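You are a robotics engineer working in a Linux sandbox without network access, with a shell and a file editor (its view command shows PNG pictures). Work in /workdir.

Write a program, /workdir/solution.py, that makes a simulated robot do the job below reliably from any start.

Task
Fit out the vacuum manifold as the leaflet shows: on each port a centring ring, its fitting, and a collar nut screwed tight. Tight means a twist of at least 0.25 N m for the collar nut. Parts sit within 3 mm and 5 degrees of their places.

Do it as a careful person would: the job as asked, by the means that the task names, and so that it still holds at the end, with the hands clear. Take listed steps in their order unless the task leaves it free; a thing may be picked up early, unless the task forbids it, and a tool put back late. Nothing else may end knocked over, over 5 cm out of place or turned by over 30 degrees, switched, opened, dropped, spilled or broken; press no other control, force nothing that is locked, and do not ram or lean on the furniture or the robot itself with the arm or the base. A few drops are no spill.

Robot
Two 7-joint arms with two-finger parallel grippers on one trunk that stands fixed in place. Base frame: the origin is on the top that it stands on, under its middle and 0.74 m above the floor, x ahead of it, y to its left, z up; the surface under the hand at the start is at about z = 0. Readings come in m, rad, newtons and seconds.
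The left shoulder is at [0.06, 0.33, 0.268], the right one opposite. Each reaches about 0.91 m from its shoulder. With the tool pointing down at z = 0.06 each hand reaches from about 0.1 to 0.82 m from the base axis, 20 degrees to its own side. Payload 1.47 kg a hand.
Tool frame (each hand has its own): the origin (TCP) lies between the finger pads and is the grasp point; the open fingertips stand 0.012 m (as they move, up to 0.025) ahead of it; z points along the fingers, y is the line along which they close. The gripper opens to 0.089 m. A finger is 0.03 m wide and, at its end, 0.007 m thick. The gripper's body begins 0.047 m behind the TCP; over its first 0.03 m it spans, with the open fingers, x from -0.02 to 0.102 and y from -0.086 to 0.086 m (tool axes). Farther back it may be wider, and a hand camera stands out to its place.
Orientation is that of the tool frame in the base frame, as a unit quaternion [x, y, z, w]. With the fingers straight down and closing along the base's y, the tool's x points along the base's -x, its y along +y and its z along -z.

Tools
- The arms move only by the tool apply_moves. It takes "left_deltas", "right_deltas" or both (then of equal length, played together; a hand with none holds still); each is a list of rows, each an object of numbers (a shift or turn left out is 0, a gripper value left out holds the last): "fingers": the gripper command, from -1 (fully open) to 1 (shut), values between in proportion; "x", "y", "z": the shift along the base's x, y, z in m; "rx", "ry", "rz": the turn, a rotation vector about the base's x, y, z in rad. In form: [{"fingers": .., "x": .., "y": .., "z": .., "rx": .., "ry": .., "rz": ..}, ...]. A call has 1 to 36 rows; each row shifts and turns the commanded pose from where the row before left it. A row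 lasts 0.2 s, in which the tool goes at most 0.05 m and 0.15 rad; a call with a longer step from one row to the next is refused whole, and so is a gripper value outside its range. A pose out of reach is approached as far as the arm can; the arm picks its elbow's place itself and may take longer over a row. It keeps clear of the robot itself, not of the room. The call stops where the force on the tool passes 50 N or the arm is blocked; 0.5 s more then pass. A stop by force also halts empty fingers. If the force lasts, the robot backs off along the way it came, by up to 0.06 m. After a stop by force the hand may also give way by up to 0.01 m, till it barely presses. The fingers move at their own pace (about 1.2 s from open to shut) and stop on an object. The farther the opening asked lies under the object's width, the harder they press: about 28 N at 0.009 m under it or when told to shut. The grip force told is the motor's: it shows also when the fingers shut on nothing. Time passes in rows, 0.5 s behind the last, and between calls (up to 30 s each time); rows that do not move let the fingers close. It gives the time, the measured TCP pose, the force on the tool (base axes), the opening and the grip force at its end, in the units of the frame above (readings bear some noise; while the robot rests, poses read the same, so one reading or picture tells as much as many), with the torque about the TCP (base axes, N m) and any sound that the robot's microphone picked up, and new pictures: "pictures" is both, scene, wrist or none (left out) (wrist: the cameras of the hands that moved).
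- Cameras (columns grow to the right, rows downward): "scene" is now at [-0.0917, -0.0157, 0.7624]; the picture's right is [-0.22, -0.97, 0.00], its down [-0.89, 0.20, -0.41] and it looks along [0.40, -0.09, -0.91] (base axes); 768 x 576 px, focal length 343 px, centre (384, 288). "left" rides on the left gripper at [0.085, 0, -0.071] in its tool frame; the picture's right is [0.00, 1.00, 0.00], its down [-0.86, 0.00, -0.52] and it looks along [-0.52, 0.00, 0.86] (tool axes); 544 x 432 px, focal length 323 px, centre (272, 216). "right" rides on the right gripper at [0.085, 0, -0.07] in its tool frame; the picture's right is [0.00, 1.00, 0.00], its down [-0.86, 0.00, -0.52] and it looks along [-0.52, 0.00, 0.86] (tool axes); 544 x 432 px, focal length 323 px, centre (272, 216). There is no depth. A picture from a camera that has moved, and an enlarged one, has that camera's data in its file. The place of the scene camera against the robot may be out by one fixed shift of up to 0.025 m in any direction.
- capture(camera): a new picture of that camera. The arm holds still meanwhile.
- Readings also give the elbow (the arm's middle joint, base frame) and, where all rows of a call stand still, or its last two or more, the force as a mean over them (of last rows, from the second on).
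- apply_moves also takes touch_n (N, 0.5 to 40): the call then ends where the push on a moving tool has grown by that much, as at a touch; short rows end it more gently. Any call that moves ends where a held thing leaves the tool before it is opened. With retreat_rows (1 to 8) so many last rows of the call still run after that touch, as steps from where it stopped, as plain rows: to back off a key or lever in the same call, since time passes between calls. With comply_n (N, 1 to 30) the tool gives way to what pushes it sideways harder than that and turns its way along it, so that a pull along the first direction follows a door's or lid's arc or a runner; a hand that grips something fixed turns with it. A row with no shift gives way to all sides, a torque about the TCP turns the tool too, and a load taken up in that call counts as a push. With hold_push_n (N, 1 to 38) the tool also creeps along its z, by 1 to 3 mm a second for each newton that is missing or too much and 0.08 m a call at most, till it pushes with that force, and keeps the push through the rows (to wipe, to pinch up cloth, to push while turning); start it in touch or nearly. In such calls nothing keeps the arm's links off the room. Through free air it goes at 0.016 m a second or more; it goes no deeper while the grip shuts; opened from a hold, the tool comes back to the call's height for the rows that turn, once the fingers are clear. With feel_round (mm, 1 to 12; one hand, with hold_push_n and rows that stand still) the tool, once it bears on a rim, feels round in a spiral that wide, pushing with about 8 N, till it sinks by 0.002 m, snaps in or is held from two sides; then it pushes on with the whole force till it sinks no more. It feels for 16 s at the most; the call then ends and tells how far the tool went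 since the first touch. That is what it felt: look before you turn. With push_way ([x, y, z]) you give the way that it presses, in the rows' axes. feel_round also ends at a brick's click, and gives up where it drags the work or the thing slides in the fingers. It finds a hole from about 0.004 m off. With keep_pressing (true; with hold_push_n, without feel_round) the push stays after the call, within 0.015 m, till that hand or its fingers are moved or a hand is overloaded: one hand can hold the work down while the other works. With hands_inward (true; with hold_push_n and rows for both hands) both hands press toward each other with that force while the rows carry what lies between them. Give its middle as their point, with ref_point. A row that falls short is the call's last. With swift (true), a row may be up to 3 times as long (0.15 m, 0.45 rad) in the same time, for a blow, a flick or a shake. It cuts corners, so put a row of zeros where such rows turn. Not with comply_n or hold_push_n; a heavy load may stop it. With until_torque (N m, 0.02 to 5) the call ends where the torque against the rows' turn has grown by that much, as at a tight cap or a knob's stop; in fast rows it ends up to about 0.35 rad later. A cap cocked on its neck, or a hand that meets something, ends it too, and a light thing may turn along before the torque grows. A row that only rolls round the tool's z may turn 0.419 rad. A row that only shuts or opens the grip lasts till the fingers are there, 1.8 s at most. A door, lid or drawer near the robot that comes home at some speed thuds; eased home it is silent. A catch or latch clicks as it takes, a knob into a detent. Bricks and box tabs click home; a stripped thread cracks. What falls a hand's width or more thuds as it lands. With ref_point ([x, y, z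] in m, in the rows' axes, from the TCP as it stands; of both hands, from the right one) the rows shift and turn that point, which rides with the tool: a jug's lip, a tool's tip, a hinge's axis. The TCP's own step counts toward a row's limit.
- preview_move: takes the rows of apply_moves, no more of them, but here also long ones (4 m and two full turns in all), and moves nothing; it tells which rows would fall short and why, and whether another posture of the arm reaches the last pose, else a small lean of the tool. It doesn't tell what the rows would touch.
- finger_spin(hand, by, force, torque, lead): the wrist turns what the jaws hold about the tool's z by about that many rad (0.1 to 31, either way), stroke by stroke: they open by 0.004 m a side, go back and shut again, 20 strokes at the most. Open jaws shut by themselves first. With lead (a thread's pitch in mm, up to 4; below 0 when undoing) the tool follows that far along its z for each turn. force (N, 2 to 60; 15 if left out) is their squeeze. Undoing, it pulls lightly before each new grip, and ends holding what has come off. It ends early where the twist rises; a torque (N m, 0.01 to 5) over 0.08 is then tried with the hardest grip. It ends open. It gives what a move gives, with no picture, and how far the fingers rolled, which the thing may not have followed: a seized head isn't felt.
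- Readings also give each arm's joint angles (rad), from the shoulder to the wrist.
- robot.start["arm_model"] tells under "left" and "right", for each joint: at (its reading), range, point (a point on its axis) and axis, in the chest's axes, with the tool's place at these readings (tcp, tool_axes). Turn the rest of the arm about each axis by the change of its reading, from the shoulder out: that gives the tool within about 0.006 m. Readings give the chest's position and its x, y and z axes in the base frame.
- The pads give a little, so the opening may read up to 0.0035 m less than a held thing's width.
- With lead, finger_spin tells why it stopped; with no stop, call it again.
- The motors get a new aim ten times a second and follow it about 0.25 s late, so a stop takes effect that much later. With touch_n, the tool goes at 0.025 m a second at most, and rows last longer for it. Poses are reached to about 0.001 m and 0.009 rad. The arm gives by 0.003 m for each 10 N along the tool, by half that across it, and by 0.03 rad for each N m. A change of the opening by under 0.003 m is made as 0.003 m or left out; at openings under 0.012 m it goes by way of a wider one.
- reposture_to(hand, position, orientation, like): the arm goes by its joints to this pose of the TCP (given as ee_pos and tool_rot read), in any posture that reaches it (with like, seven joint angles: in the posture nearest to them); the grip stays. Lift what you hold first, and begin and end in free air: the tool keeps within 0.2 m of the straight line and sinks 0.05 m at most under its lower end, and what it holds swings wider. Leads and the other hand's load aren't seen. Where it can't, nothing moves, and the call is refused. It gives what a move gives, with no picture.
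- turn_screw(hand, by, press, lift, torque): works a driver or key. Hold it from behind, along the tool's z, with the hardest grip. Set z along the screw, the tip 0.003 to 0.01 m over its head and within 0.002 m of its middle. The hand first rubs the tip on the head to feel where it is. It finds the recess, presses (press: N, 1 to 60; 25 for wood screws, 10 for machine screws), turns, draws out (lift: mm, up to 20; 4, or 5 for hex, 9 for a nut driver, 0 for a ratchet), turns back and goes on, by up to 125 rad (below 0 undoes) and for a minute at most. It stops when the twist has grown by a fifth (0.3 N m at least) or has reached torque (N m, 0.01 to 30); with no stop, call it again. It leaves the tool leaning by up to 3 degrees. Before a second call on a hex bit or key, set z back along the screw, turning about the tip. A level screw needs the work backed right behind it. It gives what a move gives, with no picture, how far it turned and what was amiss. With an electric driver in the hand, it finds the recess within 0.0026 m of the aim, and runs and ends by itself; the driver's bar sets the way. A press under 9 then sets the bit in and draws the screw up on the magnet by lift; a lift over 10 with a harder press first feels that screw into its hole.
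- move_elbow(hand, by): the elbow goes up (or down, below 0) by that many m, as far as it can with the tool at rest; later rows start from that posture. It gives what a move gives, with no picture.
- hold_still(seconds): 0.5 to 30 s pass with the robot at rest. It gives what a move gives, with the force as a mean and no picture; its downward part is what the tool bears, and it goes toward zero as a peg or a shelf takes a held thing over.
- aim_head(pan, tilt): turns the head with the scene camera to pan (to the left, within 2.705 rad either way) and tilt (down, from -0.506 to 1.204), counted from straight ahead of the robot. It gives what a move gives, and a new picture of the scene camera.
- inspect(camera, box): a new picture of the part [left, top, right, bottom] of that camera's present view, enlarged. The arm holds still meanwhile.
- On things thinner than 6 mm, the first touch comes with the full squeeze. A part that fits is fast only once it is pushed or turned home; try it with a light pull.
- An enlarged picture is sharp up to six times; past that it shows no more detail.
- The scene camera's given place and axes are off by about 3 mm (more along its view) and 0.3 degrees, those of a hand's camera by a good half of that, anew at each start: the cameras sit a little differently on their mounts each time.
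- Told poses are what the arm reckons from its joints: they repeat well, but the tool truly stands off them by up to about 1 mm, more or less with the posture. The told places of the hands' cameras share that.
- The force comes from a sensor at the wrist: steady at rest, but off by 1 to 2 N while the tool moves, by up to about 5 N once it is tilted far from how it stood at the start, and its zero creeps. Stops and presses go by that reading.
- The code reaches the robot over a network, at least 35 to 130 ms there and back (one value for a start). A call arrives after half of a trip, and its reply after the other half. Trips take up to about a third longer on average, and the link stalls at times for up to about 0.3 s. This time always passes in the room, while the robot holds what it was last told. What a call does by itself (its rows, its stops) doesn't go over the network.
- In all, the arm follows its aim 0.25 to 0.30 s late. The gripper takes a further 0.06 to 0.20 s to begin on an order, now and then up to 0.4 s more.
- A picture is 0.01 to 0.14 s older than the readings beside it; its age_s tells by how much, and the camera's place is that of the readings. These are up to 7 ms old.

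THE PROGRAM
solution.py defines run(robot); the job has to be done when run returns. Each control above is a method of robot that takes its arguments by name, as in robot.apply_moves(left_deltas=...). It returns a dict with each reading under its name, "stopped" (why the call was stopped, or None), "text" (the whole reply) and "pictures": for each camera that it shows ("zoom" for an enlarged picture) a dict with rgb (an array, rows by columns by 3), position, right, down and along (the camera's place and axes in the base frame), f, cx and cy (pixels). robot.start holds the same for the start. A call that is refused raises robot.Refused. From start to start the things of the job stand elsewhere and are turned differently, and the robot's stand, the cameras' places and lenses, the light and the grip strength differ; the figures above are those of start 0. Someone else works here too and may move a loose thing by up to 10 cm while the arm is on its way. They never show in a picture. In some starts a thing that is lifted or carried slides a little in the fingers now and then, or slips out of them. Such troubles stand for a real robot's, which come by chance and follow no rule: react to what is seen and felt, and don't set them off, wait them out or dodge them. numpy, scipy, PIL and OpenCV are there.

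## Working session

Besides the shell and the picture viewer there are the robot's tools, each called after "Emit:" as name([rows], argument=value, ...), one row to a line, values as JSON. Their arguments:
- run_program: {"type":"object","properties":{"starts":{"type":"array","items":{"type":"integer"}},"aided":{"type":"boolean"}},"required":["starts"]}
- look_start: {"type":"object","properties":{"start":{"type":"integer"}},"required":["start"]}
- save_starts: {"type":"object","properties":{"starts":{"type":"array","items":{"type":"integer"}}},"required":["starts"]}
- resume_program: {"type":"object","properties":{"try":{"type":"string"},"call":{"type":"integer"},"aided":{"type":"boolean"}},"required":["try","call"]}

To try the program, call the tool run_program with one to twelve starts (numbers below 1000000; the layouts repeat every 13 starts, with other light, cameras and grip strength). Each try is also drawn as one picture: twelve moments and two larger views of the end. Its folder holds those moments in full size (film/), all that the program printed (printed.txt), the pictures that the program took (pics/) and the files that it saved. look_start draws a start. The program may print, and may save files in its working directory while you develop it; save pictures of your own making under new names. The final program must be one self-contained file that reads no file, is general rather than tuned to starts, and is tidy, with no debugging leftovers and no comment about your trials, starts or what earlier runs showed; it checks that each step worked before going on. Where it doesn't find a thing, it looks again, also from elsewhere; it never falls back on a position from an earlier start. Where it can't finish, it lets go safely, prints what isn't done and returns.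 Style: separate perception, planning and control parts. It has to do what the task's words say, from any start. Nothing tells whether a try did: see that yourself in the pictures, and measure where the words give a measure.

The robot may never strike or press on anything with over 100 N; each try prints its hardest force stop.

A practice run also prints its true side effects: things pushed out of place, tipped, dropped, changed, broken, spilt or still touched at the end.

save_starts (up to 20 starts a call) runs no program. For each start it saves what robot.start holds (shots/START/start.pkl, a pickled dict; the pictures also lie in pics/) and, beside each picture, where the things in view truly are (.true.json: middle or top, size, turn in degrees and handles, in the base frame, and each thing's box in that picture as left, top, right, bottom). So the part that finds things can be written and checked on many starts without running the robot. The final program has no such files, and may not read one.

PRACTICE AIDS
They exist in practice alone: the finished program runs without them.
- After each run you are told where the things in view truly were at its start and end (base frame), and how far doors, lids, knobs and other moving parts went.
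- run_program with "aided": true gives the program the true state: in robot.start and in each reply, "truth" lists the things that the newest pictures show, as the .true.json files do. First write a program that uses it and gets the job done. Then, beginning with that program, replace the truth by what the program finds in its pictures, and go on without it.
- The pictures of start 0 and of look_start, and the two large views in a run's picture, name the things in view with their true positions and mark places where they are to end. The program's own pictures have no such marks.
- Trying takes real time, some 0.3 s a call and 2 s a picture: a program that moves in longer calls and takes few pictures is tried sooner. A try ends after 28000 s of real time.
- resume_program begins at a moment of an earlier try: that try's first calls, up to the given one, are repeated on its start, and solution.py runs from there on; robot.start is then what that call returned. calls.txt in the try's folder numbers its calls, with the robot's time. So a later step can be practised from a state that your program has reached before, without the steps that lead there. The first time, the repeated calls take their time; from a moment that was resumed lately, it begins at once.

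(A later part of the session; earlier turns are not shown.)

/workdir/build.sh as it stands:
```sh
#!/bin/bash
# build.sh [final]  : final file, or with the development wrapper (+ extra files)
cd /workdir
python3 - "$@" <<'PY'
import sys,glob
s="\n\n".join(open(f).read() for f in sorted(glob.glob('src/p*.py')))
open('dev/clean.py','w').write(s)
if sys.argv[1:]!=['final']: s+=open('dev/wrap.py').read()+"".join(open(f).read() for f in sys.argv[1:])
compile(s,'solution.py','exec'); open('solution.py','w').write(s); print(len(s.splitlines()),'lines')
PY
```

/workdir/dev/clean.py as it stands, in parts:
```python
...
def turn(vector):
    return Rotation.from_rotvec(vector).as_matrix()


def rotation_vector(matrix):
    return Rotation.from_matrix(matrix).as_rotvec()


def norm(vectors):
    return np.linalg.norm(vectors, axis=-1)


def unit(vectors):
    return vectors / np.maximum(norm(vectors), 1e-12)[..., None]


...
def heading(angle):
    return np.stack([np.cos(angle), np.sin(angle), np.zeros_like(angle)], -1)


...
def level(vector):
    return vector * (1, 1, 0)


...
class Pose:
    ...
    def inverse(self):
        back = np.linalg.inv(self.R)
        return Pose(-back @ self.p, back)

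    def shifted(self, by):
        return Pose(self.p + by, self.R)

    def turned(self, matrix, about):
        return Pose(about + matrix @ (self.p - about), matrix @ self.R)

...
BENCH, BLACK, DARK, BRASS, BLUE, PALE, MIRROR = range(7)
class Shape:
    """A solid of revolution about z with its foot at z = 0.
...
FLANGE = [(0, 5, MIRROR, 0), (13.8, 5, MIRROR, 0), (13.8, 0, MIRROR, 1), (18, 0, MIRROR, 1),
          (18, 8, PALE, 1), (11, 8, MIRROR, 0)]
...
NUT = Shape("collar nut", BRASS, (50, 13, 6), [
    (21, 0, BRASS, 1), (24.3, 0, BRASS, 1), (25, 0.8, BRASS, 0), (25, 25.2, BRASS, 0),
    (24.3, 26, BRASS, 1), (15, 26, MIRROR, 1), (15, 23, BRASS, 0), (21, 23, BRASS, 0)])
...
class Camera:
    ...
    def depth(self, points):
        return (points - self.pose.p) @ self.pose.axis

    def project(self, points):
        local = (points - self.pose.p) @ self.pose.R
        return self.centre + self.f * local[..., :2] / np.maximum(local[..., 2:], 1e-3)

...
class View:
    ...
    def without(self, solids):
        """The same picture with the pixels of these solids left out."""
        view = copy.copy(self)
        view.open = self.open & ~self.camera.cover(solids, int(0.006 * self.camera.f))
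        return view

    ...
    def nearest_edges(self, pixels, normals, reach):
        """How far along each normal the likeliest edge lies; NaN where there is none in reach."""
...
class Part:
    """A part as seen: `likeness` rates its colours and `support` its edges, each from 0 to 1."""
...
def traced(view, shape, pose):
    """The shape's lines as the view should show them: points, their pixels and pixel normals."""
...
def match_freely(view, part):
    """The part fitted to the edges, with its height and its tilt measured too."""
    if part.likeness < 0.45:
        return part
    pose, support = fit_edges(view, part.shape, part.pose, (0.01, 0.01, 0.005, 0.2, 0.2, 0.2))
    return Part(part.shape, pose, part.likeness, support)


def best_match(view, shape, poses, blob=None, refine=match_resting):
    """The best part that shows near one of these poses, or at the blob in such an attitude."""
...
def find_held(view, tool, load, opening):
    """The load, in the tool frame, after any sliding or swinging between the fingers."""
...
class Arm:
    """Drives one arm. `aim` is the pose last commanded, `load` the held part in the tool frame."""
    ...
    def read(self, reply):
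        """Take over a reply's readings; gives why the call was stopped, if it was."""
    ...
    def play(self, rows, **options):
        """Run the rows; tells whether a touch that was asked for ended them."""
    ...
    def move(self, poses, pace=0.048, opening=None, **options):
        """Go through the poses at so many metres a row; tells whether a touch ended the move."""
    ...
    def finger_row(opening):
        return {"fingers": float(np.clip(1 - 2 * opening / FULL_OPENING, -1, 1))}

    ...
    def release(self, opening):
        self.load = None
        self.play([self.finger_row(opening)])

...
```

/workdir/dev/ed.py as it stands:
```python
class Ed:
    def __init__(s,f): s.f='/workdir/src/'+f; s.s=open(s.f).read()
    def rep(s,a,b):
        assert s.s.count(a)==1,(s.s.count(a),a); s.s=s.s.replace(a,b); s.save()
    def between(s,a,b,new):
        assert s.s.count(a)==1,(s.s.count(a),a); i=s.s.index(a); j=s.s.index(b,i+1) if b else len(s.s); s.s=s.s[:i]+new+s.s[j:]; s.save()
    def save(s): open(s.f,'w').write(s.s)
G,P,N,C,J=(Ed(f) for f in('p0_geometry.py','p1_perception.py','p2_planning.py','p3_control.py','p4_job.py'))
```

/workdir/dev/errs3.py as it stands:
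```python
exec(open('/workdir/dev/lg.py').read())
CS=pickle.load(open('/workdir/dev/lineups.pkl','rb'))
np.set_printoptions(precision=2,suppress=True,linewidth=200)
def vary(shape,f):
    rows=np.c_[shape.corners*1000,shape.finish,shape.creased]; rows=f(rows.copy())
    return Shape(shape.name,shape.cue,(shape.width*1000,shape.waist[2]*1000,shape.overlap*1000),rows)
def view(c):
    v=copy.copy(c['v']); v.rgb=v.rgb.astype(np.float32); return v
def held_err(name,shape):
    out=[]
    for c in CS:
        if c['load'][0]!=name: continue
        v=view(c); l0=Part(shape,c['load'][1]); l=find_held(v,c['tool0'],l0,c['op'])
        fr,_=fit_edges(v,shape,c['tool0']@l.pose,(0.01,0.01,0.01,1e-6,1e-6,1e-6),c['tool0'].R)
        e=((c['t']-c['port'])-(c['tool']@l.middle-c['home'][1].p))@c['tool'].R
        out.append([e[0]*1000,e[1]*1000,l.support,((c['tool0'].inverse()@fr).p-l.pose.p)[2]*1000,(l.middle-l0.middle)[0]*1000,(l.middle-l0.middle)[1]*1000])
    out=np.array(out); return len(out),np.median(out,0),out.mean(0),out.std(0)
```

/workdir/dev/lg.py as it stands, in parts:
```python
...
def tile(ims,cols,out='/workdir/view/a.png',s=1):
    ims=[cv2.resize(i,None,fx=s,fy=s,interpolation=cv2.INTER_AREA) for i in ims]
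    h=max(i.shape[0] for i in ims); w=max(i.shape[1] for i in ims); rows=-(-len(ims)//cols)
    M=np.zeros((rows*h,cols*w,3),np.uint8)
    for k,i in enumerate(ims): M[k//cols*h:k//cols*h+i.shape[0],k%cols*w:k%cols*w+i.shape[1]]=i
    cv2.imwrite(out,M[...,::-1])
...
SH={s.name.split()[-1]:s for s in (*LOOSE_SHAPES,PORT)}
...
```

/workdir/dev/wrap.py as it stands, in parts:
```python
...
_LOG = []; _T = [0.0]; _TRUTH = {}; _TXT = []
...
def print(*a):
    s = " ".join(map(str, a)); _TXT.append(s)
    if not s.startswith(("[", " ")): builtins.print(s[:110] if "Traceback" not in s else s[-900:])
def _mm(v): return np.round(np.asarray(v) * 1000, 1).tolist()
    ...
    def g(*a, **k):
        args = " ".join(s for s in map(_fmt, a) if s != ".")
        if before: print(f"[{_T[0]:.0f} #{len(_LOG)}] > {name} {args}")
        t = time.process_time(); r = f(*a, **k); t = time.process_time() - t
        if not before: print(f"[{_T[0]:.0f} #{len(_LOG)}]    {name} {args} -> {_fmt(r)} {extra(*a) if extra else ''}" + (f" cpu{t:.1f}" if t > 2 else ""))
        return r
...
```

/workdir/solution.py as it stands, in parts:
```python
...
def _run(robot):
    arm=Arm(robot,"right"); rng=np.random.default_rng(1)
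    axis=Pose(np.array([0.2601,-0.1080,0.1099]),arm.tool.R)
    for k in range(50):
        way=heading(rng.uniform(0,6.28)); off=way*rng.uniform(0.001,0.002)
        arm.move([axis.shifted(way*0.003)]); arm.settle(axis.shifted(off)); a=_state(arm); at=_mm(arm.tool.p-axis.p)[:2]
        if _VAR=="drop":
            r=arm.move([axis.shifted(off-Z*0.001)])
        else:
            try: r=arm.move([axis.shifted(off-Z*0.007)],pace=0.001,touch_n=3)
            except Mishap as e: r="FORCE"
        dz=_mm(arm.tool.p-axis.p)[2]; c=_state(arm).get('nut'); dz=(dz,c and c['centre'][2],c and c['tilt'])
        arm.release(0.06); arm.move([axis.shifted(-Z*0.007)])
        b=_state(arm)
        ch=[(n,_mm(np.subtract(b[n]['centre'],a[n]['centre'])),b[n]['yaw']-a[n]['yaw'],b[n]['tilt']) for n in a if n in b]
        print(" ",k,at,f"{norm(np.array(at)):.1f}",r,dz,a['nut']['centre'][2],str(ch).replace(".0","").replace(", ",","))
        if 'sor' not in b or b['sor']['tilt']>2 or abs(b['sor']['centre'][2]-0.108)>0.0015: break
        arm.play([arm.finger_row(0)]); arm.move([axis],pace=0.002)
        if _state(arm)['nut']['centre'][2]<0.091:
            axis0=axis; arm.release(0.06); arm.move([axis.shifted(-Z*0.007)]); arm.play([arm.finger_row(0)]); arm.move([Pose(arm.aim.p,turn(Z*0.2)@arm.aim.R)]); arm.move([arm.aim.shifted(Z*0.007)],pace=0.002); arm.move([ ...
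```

View /workdir/view/a.png

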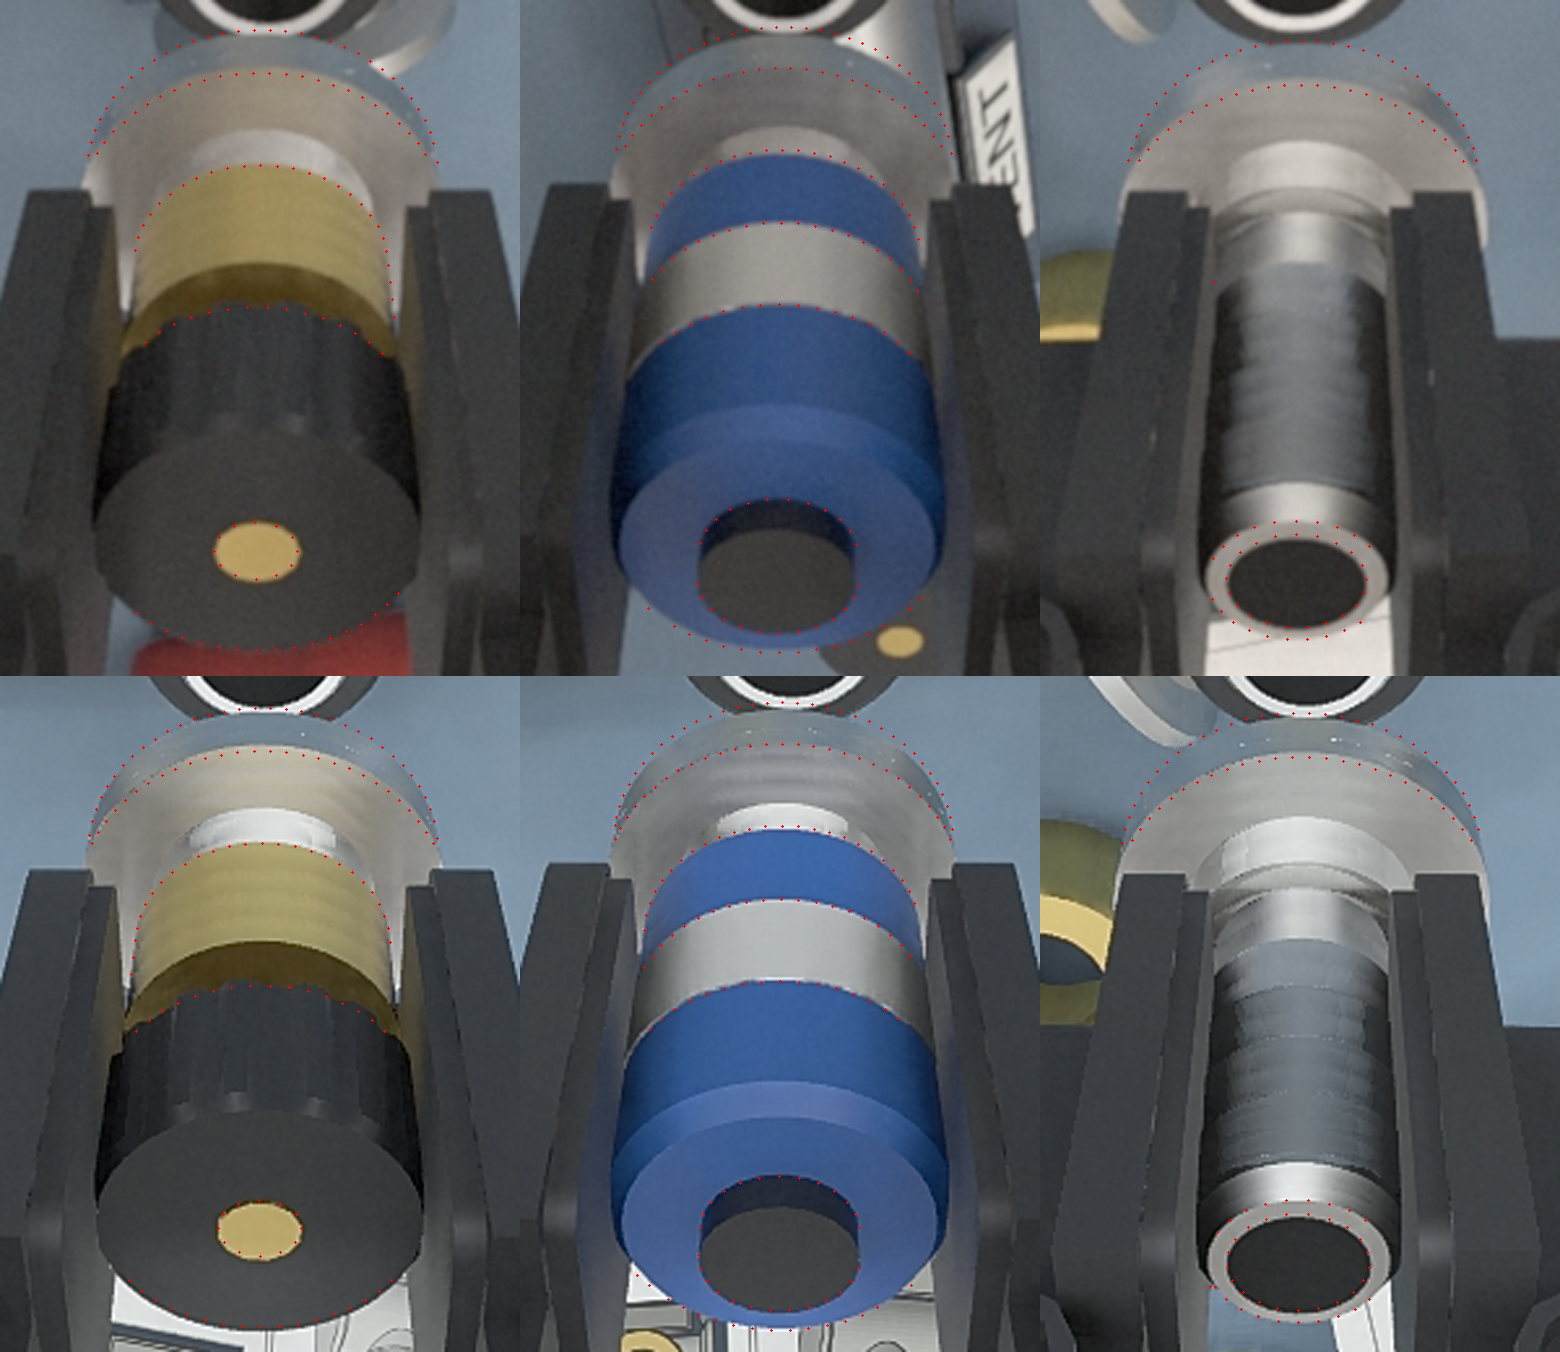

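```bash
cd /workdir; cat > dev/m6.py <<'E'
exec(open('/workdir/dev/errs3.py').read())
FL=[(0,5,MIRROR,0),(13.8,5,MIRROR,0),(13.8,0,MIRROR,1),(17.3,0,MIRROR,0),(18,0.7,MIRROR,1),(18,7.5,PALE,1),(11,8,MIRROR,0)]
NEW={'plug':FL+[(11,14,BRASS,0),(12,14,BRASS,1),(12,28.5,BRASS,1),(6,28.5,BRASS,0),(6,34.3,DARK,0),(12.7,34.3,DARK,0),(12.7,45.1,DARK,0),(12,46.6,DARK,0),(3.1,47,BRASS,1),(0,47,MIRROR,0)],
'sensor':FL+[(11,14,BLUE,0),(12.4,14,BLUE,0),(13.4,15,BLUE,0),(13.4,26,PALE,1),(13.4,36.5,BLUE,1),(13.4,48,BLUE,0),(11.9,49.5,BLUE,0),(6,49.5,DARK,1),(6,52,DARK,0),(0,52,MIRROR,0)],
'nozzle':FL+[(11,14,PALE,0),(8,14,MIRROR,0),(8.2,46,MIRROR,0),(6.5,48,PALE,1),(5.1,48,BLACK,1),(0,48,MIRROR,0)]}
def refit(name):
    shape=vary(SH[name],lambda r:np.array(NEW[name],float) if name in NEW else r); c0=shape.corners.copy(); K=len(c0); obs=[]
    for c in CS:
        if c['load'][0]==name:
            v=view(c); l=find_held(v,c['tool0'],Part(shape,c['load'][1]),c['op']); pose=c['tool0']@l.pose
            e=level((c['t']-c['port'])-(c['tool']@l.middle-c['home'][1].p)); obs.append([v,pose,pose.p+e,pose.R])
        elif c['home'][0]==name:
            v=view(c); v=v.without([Part(NUT,c['tool0']@c['load'][1]).hull]); p=best_match(v,shape,[c['home'][1]]).pose
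            obs.append([v,p,c['home'][1].p+level(c['tb']-c['port']),p.R])
    for reach in (1.0,0.8,0.6,0.5,0.5,0.4):
        N=2*K+5*len(obs); H=np.zeros((N,N)); g=np.zeros(N)
        for i,(v,pose,p0,R0) in enumerate(obs):
            pts,px,nm,_=traced(v,shape,pose); scale=v.camera.f/v.camera.depth(pose.p); R=max(1.2,reach*1e-3*scale)
            m=np.nan_to_num(v.nearest_edges(px,nm,R),nan=1e3); w=0.3/(1+(m/(0.7*R))**2)**2
            loc=pose.inverse()@pts; rz=np.c_[norm(loc[:,:2]),loc[:,2]]; rad=unit(level(loc))@pose.R.T
            t=np.clip(np.sum((rz[:,None]-shape.corners)*shape.sides,2)/np.sum(shape.sides**2,1),0,1); d=norm(rz[:,None]-shape.corners-t[...,None]*shape.sides); k=d.argmin(1); t=t[np.arange(len(k)),k]
            sl=lambda mo:np.sum((v.camera.project(pts+1e-5*mo)-px)*nm,1)/1e-5
            Jm=np.zeros((len(k),N)); a=np.arange(len(k))
            for j,mo in enumerate((rad,pose.axis)): Jm[a,2*k+j]+=sl(mo)*(1-t); Jm[a,2*((k+1)%K)+j]+=sl(mo)*t
            mid=pose@shape.middle; b=2*K+5*i
            for j,mo in enumerate((X,Y,Z,np.cross(X,pts-mid),np.cross(Y,pts-mid))): Jm[:,b+j]=sl(mo)
            H+=(Jm.T*w)@Jm; g+=(Jm.T*w)@m
            s=np.array([6e-4,6e-4,5e-4,0.004,0.004])**-2; H[b:b+5,b:b+5]+=np.diag(s); g[b:b+5]+=s*np.r_[p0-pose.p,-rotation_vector(pose.R@R0.T)[:2]]
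        s=np.tile([3e-4,6e-4],K)**-2.; H[:2*K,:2*K]+=np.diag(s); g[:2*K]+=s*(c0-shape.corners).ravel()
        x=np.linalg.solve(H,g)
        def f(r):
            r[:,:2]+=x[:2*K].reshape(-1,2)*1000; r[c0[:,0]==0,0]=0
            for k in range(K-1):
                if c0[k,1]==c0[k+1,1]:
                    j=k if abs(x[2*k+1])>abs(x[2*k+3]) else k+1; r[k,1]=r[k+1,1]=r[j,1]
            return r
        for i,o in enumerate(obs): b=2*K+5*i; o[1]=o[1].turned(turn(np.r_[x[b+3:b+5],0]),o[1]@shape.middle).shifted(x[b:b+3])
        shape=vary(shape,f)
    print(name,[(round(a*1000,2),round(b*1000,2)) for a,b in shape.corners.tolist()]); print(*held_err(name,shape))
for n in ('plug','sensor','nozzle','nut'): refit(n)
E
python3 dev/m6.py
```

```text
plug [(0.0, 5.0), (13.8, 5.0), (13.8, 0.0), (17.3, 0.0), (17.98, 0.42), (18.11, 6.96), (11.0, 8.0), (11.0, 14.0), (11.94, 14.0), (11.92, 28.5), (6.0, 28.5), (6.0, 34.3), (12.69, 34.3), (12.87, 45.09), (12.1, 46.89), (3.18, 47.0), (0.0, 47.0)]
11 [-0.04  0.39  0.91 -0.08 -0.52  0.06] [-0.23  0.09  0.9  -0.05 -0.38  0.02] [0.57 0.75 0.04 0.34 0.38 0.34]
sensor [(0.0, 5.0), (13.8, 5.0), (13.8, 0.0), (17.3, 0.0), (17.92, 0.99), (18.04, 7.55), (11.0, 8.0), (11.0, 14.0), (12.4, 14.0), (13.34, 15.24), (13.63, 25.99), (13.26, 36.07), (13.32, 47.6), (11.89, 49.27), (5.89, 49.27), (5.92, 52.0), (0.0, 52.0)]
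10 [-0.06 -0.06  0.97  0.07 -0.76 -0.  ] [-0.07 -0.05  0.97  0.01 -0.8  -0.01] [0.41 0.43 0.01 0.27 0.36 0.34]
nozzle [(0.0, 5.0), (13.8, 5.0), (13.8, -0.0), (17.3, -0.0), (18.0, 0.53), (18.13, 7.09), (10.98, 8.0), (10.92, 14.03), (8.56, 14.03), (8.21, 45.23), (6.56, 48.04), (5.06, 48.0), (0.0, 48.0)]
10 [ 0.14 -0.09  0.97 -0.08 -0.82  0.17] [-0.12 -0.18  0.96 -0.05 -0.77  0.16] [0.59 0.53 0.03 0.23 0.38 0.37]
nut [(20.99, 0.0), (24.3, 0.0), (24.8, 0.86), (24.98, 25.24), (24.22, 26.0), (14.9, 26.0), (15.78, 23.02), (21.0, 23.02)]
30 [ 0.14  0.07  0.88 -0.04  0.18 -0.14] [ 0.07  0.09  0.88 -0.07  0.17 -0.11] [0.75 0.58 0.02 0.33 0.34 0.4 ]
```

```bash
cd /workdir; python3 - <<'E'
exec(open('dev/ed.py').read())
G.between("FLANGE = [","RING = Shape",'''FLANGE = [(0, 5, MIRROR, 0), (13.8, 5, MIRROR, 0), (13.8, 0, MIRROR, 1), (17.3, 0, MIRROR, 0),
          (18, 0.7, MIRROR, 1), (18, 7.2, PALE, 1), (17.2, 8, PALE, 0), (11, 8, MIRROR, 0)]
''')
G.between("PLUG = Shape","PORT = Shape",'''PLUG = Shape("vent plug", DARK, (25.5, 33, 11), FLANGE + [
    (11, 14.2, BRASS, 0), (12, 14.2, BRASS, 1), (12, 28.7, BRASS, 1), (6, 28.7, BRASS, 0),
    (6, 34.4, DARK, 0), (12.7, 34.4, DARK, 0), (12.8, 45.1, DARK, 0), (12.1, 46.9, DARK, 0),
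    (3.2, 47, BRASS, 1), (0, 47, MIRROR, 0)])
SENSOR = Shape("vacuum sensor", BLUE, (27, 33, 11), FLANGE + [
    (11, 14, BLUE, 0), (12.4, 14, BLUE, 0), (13.4, 15.2, BLUE, 0), (13.4, 25.7, PALE, 1),
    (13.4, 36.1, BLUE, 1), (13.4, 47.6, BLUE, 0), (11.9, 49.2, BLUE, 0), (5.9, 49.2, DARK, 1),
    (5.9, 52, DARK, 0), (0, 52, MIRROR, 0)])
NOZZLE = Shape("hose nozzle", PALE, (16, 31, 11), FLANGE + [
    (11, 14, PALE, 0), (8.3, 14, MIRROR, 0), (8.2, 45.3, MIRROR, 0), (6.55, 48, PALE, 1),
    (5.05, 48, BLACK, 1), (0, 48, MIRROR, 0)])
NUT = Shape("collar nut", BRASS, (50, 13, 6), [
    (21, 0, BRASS, 1), (24.2, 0, BRASS, 1), (24.9, 0.9, BRASS, 0), (25, 25.2, BRASS, 0),
    (24.2, 26, BRASS, 1), (14.9, 26, MIRROR, 1), (15, 23.7, MIRROR, 0), (15.8, 23, BRASS, 0),
    (21, 23, BRASS, 0)])
''')
E
bash build.sh; python3 - <<'E'
exec(open('/workdir/dev/errs3.py').read())
for name in ('ring','plug','sensor','nozzle','nut'): print(name,*held_err(name,SH[name]))
rows={}
for c in CS:
    v=view(c); l=find_held(v,c['tool0'],Part(SH[c['load'][0]],c['load'][1]),c['op']); v=v.without([Part(l.shape,c['tool0']@l.pose).hull])
    seen=best_match(v,SH[c['home'][0]],[c['home'][1]]); held=c['tool']@l.middle; R=c['tool'].R
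    r=[(((c['t']-c['port'])-(held-(w*seen.pose.p+(1-w)*c['home'][1].p)))@R)[:2] for w in (0,0.33,0.5,0.67,1)]+[(((c['t']-c['tb'])-(held-seen.pose.p))@R)[:2]]
    rows.setdefault('fit' if c['home'][0]=='ring' else c['load'][0],[]).append(np.r_[np.concatenate(r)*1000,seen.likeness,seen.support,match_freely(v,seen).tilt])
for k,v in rows.items(): v=np.array(v); print(k,len(v),'mean',v.mean(0),'\n      sd',v.std(0),v[:,-1].max())
E
```

```text
1750 lines
ring 29 [ 0.09  0.1   0.98  0.76  0.11 -0.25] [ 0.08  0.08  0.97  0.76  0.06 -0.22] [0.39 0.47 0.01 0.32 0.41 0.33]
plug 11 [-0.2   0.38  0.92 -0.24 -0.39  0.07] [-0.37  0.09  0.91 -0.22 -0.23  0.03] [0.57 0.76 0.04 0.33 0.38 0.34]
sensor 10 [ 0.04 -0.06  0.98  0.15 -0.87 -0.01] [ 0.04 -0.05  0.98  0.11 -0.91 -0.02] [0.41 0.42 0.02 0.27 0.36 0.34]
nozzle 10 [ 0.01 -0.1   0.94 -0.32 -0.71  0.17] [-0.23 -0.18  0.94 -0.3  -0.67  0.16] [0.6  0.53 0.04 0.22 0.39 0.37]
nut 30 [ 0.16  0.08  0.88 -0.01  0.16 -0.14] [ 0.09  0.09  0.87 -0.02  0.15 -0.11] [0.75 0.58 0.02 0.33 0.34 0.41]
ring 29 mean [0.08 0.08 0.09 0.07 0.09 0.07 0.09 0.06 0.09 0.06 0.09 0.06 0.95 0.92 0.01] 
      sd [0.39 0.47 0.32 0.37 0.3  0.33 0.27 0.3  0.24 0.26 0.24 0.26 0.02 0.03 0.  ] 0.014423161882136395
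fit 31 mean [-0.19 -0.04 -0.19 -0.01 -0.19  0.01 -0.19  0.03 -0.19  0.07 -0.2   0.04  0.86  0.9   0.01] 
      sd [0.56 0.6  0.48 0.56 0.46 0.55 0.46 0.54 0.51 0.56 0.48 0.48 0.08 0.06 0.  ] 0.01597404002407027
nut 30 mean [ 0.09  0.09  0.11  0.13  0.12  0.14  0.13  0.16  0.15  0.2   0.06 -0.03  0.89  0.89  0.  ] 
      sd [0.75 0.58 0.74 0.5  0.75 0.48 0.77 0.48 0.84 0.53 0.49 0.36 0.05 0.04 0.  ] 0.008095327104911018
```

```bash
cd /workdir; cat > dev/h1.py <<'E'

def _state(arm):
    return {t['name'][-3:]:t for t in _LOG[-1][2].get("truth",[]) if norm(level(np.array(t["centre"])-arm.tool.p))<0.03}
def _settle(arm,pose):
    out=[]
    for _ in range(6):
        arm.move([pose], pace=0.02); out.append(round(float(norm(level(arm.tool.p - pose.p)))*1000,1))
        if out[-1] < 0.33: break
    return out
def _run(robot):
    arm=Arm(robot,"right"); rng=np.random.default_rng(2)
    axis=Pose(np.array([0.2602,-0.1080,0.1099]),arm.tool.R)
    for k in range(60):
        way=heading(rng.uniform(0,6.28)); off=way*rng.uniform(0.0004,0.0012); pace=(0.001,0.003)[k%2]
        arm.move([axis.shifted(way*0.0022)]); it=_settle(arm,axis.shifted(off-Z*0.001)); a=_state(arm); at=_mm(arm.tool.p-axis.p)[:2]
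        try: r=arm.move([axis.shifted(off-Z*0.007)],pace=pace,touch_n=3)
        except Mishap as e: r="FORCE"
        dz=_mm(arm.tool.p-axis.p)[2]; c=_state(arm).get('nut'); dz=(dz,c and c['centre'][2],c and c['tilt'])
        arm.release(0.06); arm.move([axis.shifted(-Z*0.007)])
        b=_state(arm)
        ch=[(n,_mm(np.subtract(b[n]['centre'],a[n]['centre'])),b[n]['yaw']-a[n]['yaw'],b[n]['tilt']) for n in a if n in b]
        print(" ",k,pace,f"{norm(np.array(at)):.1f}",int(r is True) if r!="FORCE" else r,dz,str(ch).replace(".0","").replace(", ",",").replace("'",""),it)
        if 'sor' not in b or b['sor']['tilt']>2 or abs(b['sor']['centre'][2]-0.108)>0.0015: break
        arm.play([arm.finger_row(0)]); arm.move([axis],pace=0.002)
        if _state(arm)['nut']['centre'][2]<0.091:
            axis0=axis; arm.release(0.06); arm.move([axis.shifted(-Z*0.007)]); arm.play([arm.finger_row(0)]); arm.move([Pose(arm.aim.p,turn(Z*0.2)@arm.aim.R)]); arm.move([arm.aim.shifted(Z*0.007)],pace=0.002); arm.move([axis])
E
bash build.sh dev/h1.py
```

```text
1776 lines
```

Emit:
resume_program(try="015_start21", call=233, aided=true)

```text
start 21: the program ran to its end; ended at 505 s after 75 calls; force stops 0; side effects: manifold collar2 is still touched; picture: runs/021_start21/film.png
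truly, at the start (base frame, m): centring ring middle [0.347, -0.041, 0.007], turned 88.0 degrees; vent plug middle [0.443, 0.181, 0.024], turned 10.0 degrees; centring ring middle [0.403, -0.047, 0.007], turned 3.0 degrees; vacuum sensor middle [0.347, 0.046, 0.026], turned -8.0 degrees; centring ring middle [0.289, 0.182, 0.007], turned 11.0 degrees; hose nozzle middle [0.145, -0.093, 0.024], turned -59.0 degrees; collar nut middle [0.4, -0.15, 0.013], turned 120.0 degrees; collar nut middle [0.144, -0.188, 0.013], turned 71.0 degrees; collar nut middle [0.323, -0.334, 0.013], turned -71.0 degrees; leaflet middle [0.56, -0.173, 0.133], turned -91.0 degrees; stirrer gland middle [0.262, -0.469, 0.077], turned -90.0 degrees; stem thermometer middle [0.2, -0.469, 0.049], turned -90.0 degrees; paddle stirrer middle [0.475, -0.565, 0.09], turned -90.0 degrees; gland cap middle [0.3, -0.58, 0.007], turned -90.0 degrees; scrap tray middle [0.29, 0.287, 0.018], turned -90.0 degrees
truly, at the end (base frame, m): centring ring middle [0.26, -0.198, 0.079], turned 142.0 degrees; vent plug middle [0.26, -0.018, 0.106], turned -31.0 degrees; vacuum sensor middle [0.261, -0.108, 0.108], turned -28.0 degrees; hose nozzle middle [0.26, -0.198, 0.106], turned -51.0 degrees; collar nut middle [0.26, -0.018, 0.08], turned 140.0 degrees; collar nut middle [0.144, -0.188, 0.013], turned 71.0 degrees; collar nut middle [0.26, -0.108, 0.086], turned -29.0 degrees; hand nut middle [0.26, 0.518, 0.084], turned -90.0 degrees; leaflet middle [0.56, -0.173, 0.133], turned -91.0 degrees; pump cover middle [0.26, 0.472, 0.077], turned -90.0 degrees; hand nut middle [0.26, 0.426, 0.084], turned -90.0 degrees; bearing plate middle [0.26, 0.472, 0.061], turned -90.0 degrees; wear plate middle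 [0.26, 0.472, 0.052], turned -90.0 degrees; stem thermometer middle [0.2, -0.469, 0.049], turned -90.0 degrees; scrap tray middle [0.29, 0.287, 0.018], turned -90.0 degrees; leaflet middle [0.539, 0.472, 0.133], turned -90.0 degrees
Traceback (most recent call last):
  File "solution.py", line 1746, in run
    try: _run(proxy)
         ~~~~^^^^^^^
  File "solution.py", line 1774, in _run
    arm.play([arm.finger_row(0)]); arm.move([axis],pace=0.002)
                                   ~~~~~~~~^^^^^^^^^^^^^^^^^^^
  File "solution.py", line 1220, in move
    raise Mishap(f"the {self.side} arm fell short of its goal")
<run_path>.Mishap: the right arm fell short of its goal

sim 504.8 real 136 cpu 1 calls 73 pics 0
```

```bash
cd /workdir; cut -c1-150 $(ls -d runs/* | tail -1)/trace.txt | head -62
```

```text
  0 0.001 0.7 1 (-6.2, 0.086, 0) [(sor,[0,0,0],0,0),(nut,[-1,-1,-6],1,0)] [0.5, 0.3]
  1 0.003 0.5 1 (-7.0, 0.086, 0) [(sor,[0,0,0],0,0),(nut,[-1,1,-6],0,0)] [0.5, 0.2]
  2 0.001 1.1 1 (-6.3, 0.086, 0) [(sor,[0,0,0],0,0),(nut,[1,0,-6],0,0)] [0.3]
  3 0.003 0.2 1 (-6.7, 0.086, 0) [(sor,[0,0,0],0,0),(nut,[0,0,-6],0,0)] [0.6, 0.6, 0.5, 0.4, 0.3]
  4 0.001 0.9 1 (-6.2, 0.086, 0) [(sor,[0,0,0],0,0),(nut,[0,-1,-6],-3,0)] [0.1]
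  5 0.003 0.4 1 (-7.2, 0.086, 0) [(sor,[0,0,0],0,0),(nut,[0,0,-7],0,0)] [0.3]
  6 0.001 0.9 1 (-7.0, 0.086, 0) [(sor,[0,0,0],0,0),(nut,[1,0,-7],-1,0)] [0.7, 0.4, 0.4, 0.5, 0.3]
  7 0.003 0.7 1 (-6.6, 0.086, 0) [(sor,[0,0,0],0,0),(nut,[1,0,-6],-4,0)] [0.2]
  8 0.001 1.1 1 (-5.4, 0.087, 0) [(sor,[0,0,0],0,0),(nut,[-1,0,-6],0,0)] [0.2]
Traceback (most recent call last):
  File "solution.py", line 1746, in run
    try: _run(proxy)
         ~~~~^^^^^^^
  File "solution.py", line 1774, in _run
    arm.play([arm.finger_row(0)]); arm.move([axis],pace=0.002)
                                   ~~~~~~~~^^^^^^^^^^^^^^^^^^^
  File "solution.py", line 1220, in move
    raise Mishap(f"the {self.side} arm fell short of its goal")
<run_path>.Mishap: the right arm fell short of its goal

sim 504.8 real 136 cpu 1 calls 73 pics 0
```

```bash
cd /workdir; python3 - <<'E'
s=open('/workdir/dev/h1.py').read()
s=s[:s.index("        arm.play([arm.finger_row(0)]); arm.move([axis],pace")]+"""        arm.play([arm.finger_row(0)]); back=Pose(arm.aim.p,turn(Z*0.15)@arm.aim.R)
        with suppress(Mishap): arm.move([back,back.shifted(Z*0.007),axis],pace=0.002)
"""
s=s.replace("rng.uniform(0.0004,0.0012)","rng.uniform(0.0007,0.0014)").replace("(0.001,0.003)[k%2]","(0.001,0.006)[k%2]")
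open('/workdir/dev/h1.py','w').write(s)
E
bash build.sh dev/h1.py
```

```text
1775 lines
```

Emit:
resume_program(try="015_start21", call=233, aided=true)

```text
start 21: the program ran to its end; ended at 1133 s after 544 calls; force stops 0; side effects: manifold collar2 is still touched; picture: runs/022_start21/film.png
truly, at the start (base frame, m): centring ring middle [0.347, -0.041, 0.007], turned 88.0 degrees; vent plug middle [0.443, 0.181, 0.024], turned 10.0 degrees; centring ring middle [0.403, -0.047, 0.007], turned 3.0 degrees; vacuum sensor middle [0.347, 0.046, 0.026], turned -8.0 degrees; centring ring middle [0.289, 0.182, 0.007], turned 11.0 degrees; hose nozzle middle [0.145, -0.093, 0.024], turned -59.0 degrees; collar nut middle [0.4, -0.15, 0.013], turned 120.0 degrees; collar nut middle [0.144, -0.188, 0.013], turned 71.0 degrees; collar nut middle [0.323, -0.334, 0.013], turned -71.0 degrees; leaflet middle [0.56, -0.173, 0.133], turned -91.0 degrees; stirrer gland middle [0.262, -0.469, 0.077], turned -90.0 degrees; stem thermometer middle [0.2, -0.469, 0.049], turned -90.0 degrees; paddle stirrer middle [0.475, -0.565, 0.09], turned -90.0 degrees; gland cap middle [0.3, -0.58, 0.007], turned -90.0 degrees; scrap tray middle [0.29, 0.287, 0.018], turned -90.0 degrees
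truly, at the end (base frame, m): centring ring middle [0.26, -0.198, 0.079], turned 142.0 degrees; vent plug middle [0.26, -0.018, 0.106], turned -31.0 degrees; vacuum sensor middle [0.26, -0.108, 0.108], turned -58.0 degrees; hose nozzle middle [0.26, -0.198, 0.106], turned -51.0 degrees; collar nut middle [0.26, -0.018, 0.08], turned 140.0 degrees; collar nut middle [0.144, -0.188, 0.013], turned 71.0 degrees; collar nut middle [0.26, -0.107, 0.092], turned -73.0 degrees; hand nut middle [0.26, 0.518, 0.084], turned -90.0 degrees; leaflet middle [0.56, -0.173, 0.133], turned -91.0 degrees; pump cover middle [0.26, 0.472, 0.077], turned -90.0 degrees; hand nut middle [0.26, 0.426, 0.084], turned -90.0 degrees; bearing plate middle [0.26, 0.472, 0.061], turned -90.0 degrees; wear plate middle [0.26, 0.472, 0.052], turned -90.0 degrees; stem thermometer middle [0.2, -0.469, 0.049], turned -90.0 degrees; leaflet middle [0.539, 0.472, 0.133], turned -90.0 degrees; scrap tray middle [0.29, 0.287, 0.018], turned -90.0 degrees
sim 1133.2 real 1000 cpu 2 calls 542 pics 0
```

```bash
cd /workdir; cut -c1-150 $(ls -d runs/* | tail -1)/trace.txt | head -62 | sort -k2,2 -k3,3 | sed 's/\[(sor,//; s/),(nut,/ /; s/)\] \[/ |/; s/, / /g'
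```

```text
  24 0.001 0.6 1 (-6.3 0.086 0) [-1,0,0],1,0 [0,-1,-6],-1,0 |0.1]
  50 0.001 0.6 1 (-6.8 0.086 0) [0,0,0],0,0 [0,0,-6],-1,0 |0.6 0.5 0.5 0.8 0.4 0.6]
  58 0.001 0.6 1 (-5.3 0.086 0) [0,0,0],0,0 [0,0,-5],0,0 |0.1]
  22 0.001 0.7 1 (-5.9 0.086 0) [0,0,0],0,0 [0,1,-5],-1,0 |0.5 0.5 0.5 0.4 0.3]
  30 0.001 0.7 1 (-6.1 0.086 0) [0,0,0],0,0 [-1,-1,-6],0,0 |0.2]
  36 0.001 0.8 1 (-5.3 0.087 3) [0,0,0],0,0 [0,1,-6],-7,0 |0.8 0.8 0.8 0.7 0.4 0.4]
  38 0.001 0.8 1 (-6.0 0.086 0) [0,0,0],0,0 [-1,0,-6],-1,0 |0.1]
  40 0.001 0.8 1 (-5.6 0.086 0) [0,0,0],0,0 [-1,0,-7],4,0 |0.2]
  14 0.001 0.9 1 (-6.1 0.086 0) [-1,0,0],0,0 [-1,-1,-6],0,0 |0.2]
  46 0.001 0.9 1 (-5.8 0.086 0) [0,0,0],0,0 [1,-1,-6],-2,0 |0.3]
  4 0.001 1.0 1 (-5.5 0.086 0) [0,0,0],0,0 [0,-1,-6],2,0 |0.5 0.4 0.4 0.4 0.5 0.4]
  44 0.001 1.0 1 (-5.5 0.086 0) [-1,-1,0],0,0 [-1,-1,-5],-1,0 |0.3]
  48 0.001 1.0 1 (-5.2 0.086 0) [0,0,0],0,0 [2,-1,-5],6,0 |0.3]
  54 0.001 1.0 1 (-5.7 0.086 0) [0,0,0],0,0 [1,0,-6],-4,0 |0.5 0.5 0.5 0.5 0.5 0.4]
  0 0.001 1.1 1 (-6.4 0.086 0) [0,0,0],0,0 [0,-1,-6],-5,0 |0.4 0.6 0.3]
  18 0.001 1.1 1 (-5.5 0.086 0) [0,0,0],0,0 [1,-1,-5],1,0 |0.1]
  2 0.001 1.1 1 (-7.1 0.086 0) [1,0,0],0,0 [1,1,-6],0,0 |0.7 0.6 0.6 0.7 0.6 0.3]
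  34 0.001 1.1 1 (-5.7 0.086 0) [0,0,0],0,0 [1,-1,-6],6,0 |0.4 0.0]
  42 0.001 1.1 1 (-6.1 0.086 0) [-1,0,0],1,0 [-1,0,-6],-2,0 |0.3]
  10 0.001 1.2 1 (-5.0 0.087 0) [0,0,0],0,0 [1,-1,-5],2,0 |0.5 0.6 1.0 0.6 0.7 0.9]
  32 0.001 1.2 1 (-5.1 0.086 0) [0,0,0],0,0 [-1,-1,-5],2,0 |0.7 0.5 0.7 0.5 0.2]
  56 0.001 1.2 1 (-6.2 0.086 0) [0,0,0],0,0 [1,-1,-5],-5,0 |0.1]
  20 0.001 1.3 1 (-6.1 0.087 3) [0,0,0],0,0 [-1,1,-6],6,0 |1.0 0.2]
  52 0.001 1.3 1 (-5.6 0.087 3) [0,0,0],0,0 [-1,0,-6],3,0 |0.7 0.5 0.4 0.7 0.1]
  12 0.001 1.4 1 (-4.5 0.086 0) [0,-1,0],-1,0 [1,-2,-6],-2,0 |0.4 0.1]
  26 0.001 1.4 1 (-6.0 0.086 0) [0,0,0],0,0 [-1,0,-6],4,0 |0.6 0.4 0.2]
  28 0.001 1.4 1 (-4.9 0.088 2) [0,0,0],0,0 [1,0,-6],0,0 |0.6 0.7 0.9 0.8 0.8 0.8]
  6 0.001 1.5 1 (-6.6 0.086 0) [0,0,0],0,0 [1,0,-6],0,0 |0.4 0.3]
  8 0.001 1.5 1 (-6.5 0.086 0) [0,0,0],0,0 [-1,0,-7],2,0 |0.3]
  16 0.001 2.1 1 (-4.7 0.087 3) [1,0,0],1,0 [1,1,-5],1,0 |0.8 0.5 0.6 0.6 0.4 0.8]
  1 0.006 0.6 1 (-5.8 0.087 3) [0,0,0],0,0 [0,0,-7],2,0 |0.3]
  47 0.006 0.6 1 (-6.5 0.086 0) [0,0,0],0,0 [0,0,-6],-2,0 |0.3]
  43 0.006 0.7 1 (-6.7 0.086 0) [0,-1,0],0,0 [-1,0,-7],2,0 |0.6 0.5 0.4 0.6 0.5 0.6]
  9 0.006 0.7 1 (-6.7 0.086 0) [0,0,0],0,0 [1,-1,-6],-2,0 |0.3]
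  23 0.006 0.8 1 (-5.5 0.086 0) [0,0,0],0,0 [1,0,-6],4,0 |0.2]
  3 0.006 0.8 1 (-5.4 0.086 0) [0,-1,0],0,0 [0,-1,-5],-3,0 |0.5 0.5 0.4 0.3]
  31 0.006 0.8 1 (-6.4 0.086 0) [0,0,0],0,0 [0,1,-6],0,0 |0.1]
  17 0.006 0.9 1 (-5.5 0.086 0) [0,0,0],0,0 [1,0,-4],0,0 |0.7 0.7 0.6 0.4 1.0 0.4]
  21 0.006 0.9 1 (-6.3 0.086 0) [0,0,0],0,0 [0,1,-6],0,0 |0.4 0.3]
  29 0.006 0.9 1 (-6.7 0.086 0) [0,0,0],0,0 [1,-1,-6],-3,0 |0.1]
  37 0.006 0.9 1 (-6.0 0.086 0) [0,0,0],0,0 [1,0,-6],1,0 |0.4 0.3]
  55 0.006 0.9 1 (-5.7 0.086 0) [0,-1,0],0,0 [-1,-1,-6],-1,0 |0.4 0.5 0.3]
  7 0.006 0.9 1 (-6.1 0.086 0) [0,0,0],0,0 [0,0,-5],0,0 |0.5 0.9 0.3]
  41 0.006 1.0 1 (-7.0 0.086 0) [0,0,0],0,0 [-1,1,-6],0,0 |0.3]
  45 0.006 1.0 1 (-6.1 0.086 0) [-1,-1,0],4,0 [-1,0,-6],1,0 |0.1]
  49 0.006 1.0 1 (-4.9 0.086 0) [0,-1,0],-4,0 [0,-1,-6],-3,0 |0.7 0.7 0.4 0.4 0.2]
  53 0.006 1.0 1 (-6.7 0.086 0) [0,0,0],-1,0 [-1,-1,-6],2,0 |0.5 0.6 0.3]
  59 0.006 1.0 1 (-6.6 0.086 0) [0,0,0],0,0 [-1,0,-6],0,0 |0.8 0.1]
  19 0.006 1.1 1 (-4.3 0.087 3) [0,0,0],0,0 [-1,1,-5],0,0 |0.6 0.9 0.3]
  39 0.006 1.1 1 (-7.2 0.086 0) [0,0,0],0,0 [0,0,-7],0,0 |0.8 0.6 0.6 0.6 0.7 0.5]
  5 0.006 1.1 1 (-6.8 0.086 0) [1,0,0],0,0 [1,1,-6],0,0 |0.5 0.4 0.8 0.5 0.3]
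  11 0.006 1.3 1 (-6.4 0.086 0) [0,0,0],0,0 [-2,1,-6],0,0 |0.0]
  51 0.006 1.3 1 (-5.7 0.086 0) [0,0,0],0,0 [1,1,-6],2,0 |0.4 0.4 0.4 0.7 0.6 0.5]
  15 0.006 1.4 1 (-6.5 0.086 0) [-1,0,0],0,0 [-1,-1,-7],1,0 |0.4 0.2]
  57 0.006 1.4 1 (-5.6 0.086 0) [1,0,0],0,0 [-1,0,-6],11,0 |0.6 0.5 0.3]
  13 0.006 1.5 1 (-5.8 0.09 6) [0,0,0],0,0 [0,0,-8],0,0 |0.3]
  25 0.006 1.5 1 (-5.5 0.086 0) [0,0,0],0,0 [-1,1,-6],355,0 |0.6 0.6 0.7 0.6 0.5 0.8]
  35 0.006 1.6 1 (-5.1 0.086 0) [0,0,0],0,0 [1,0,-4],0,0 |0.5 0.5 0.4 0.3]
  27 0.006 1.7 1 (-5.9 0.087 3) [0,0,0],0,0 [2,-2,-6],2,0 |0.4 0.4 0.6 0.4 0.3]
  33 0.006 2.0 1 (-5.9 0.086 0) [0,0,0],4,0 [-2,-1,-6],8,0 |0.9 0.4 0.5 0.8 0.4 1.0]
sim 1133.2 real 1000 cpu 2 calls 542 pics 0
```

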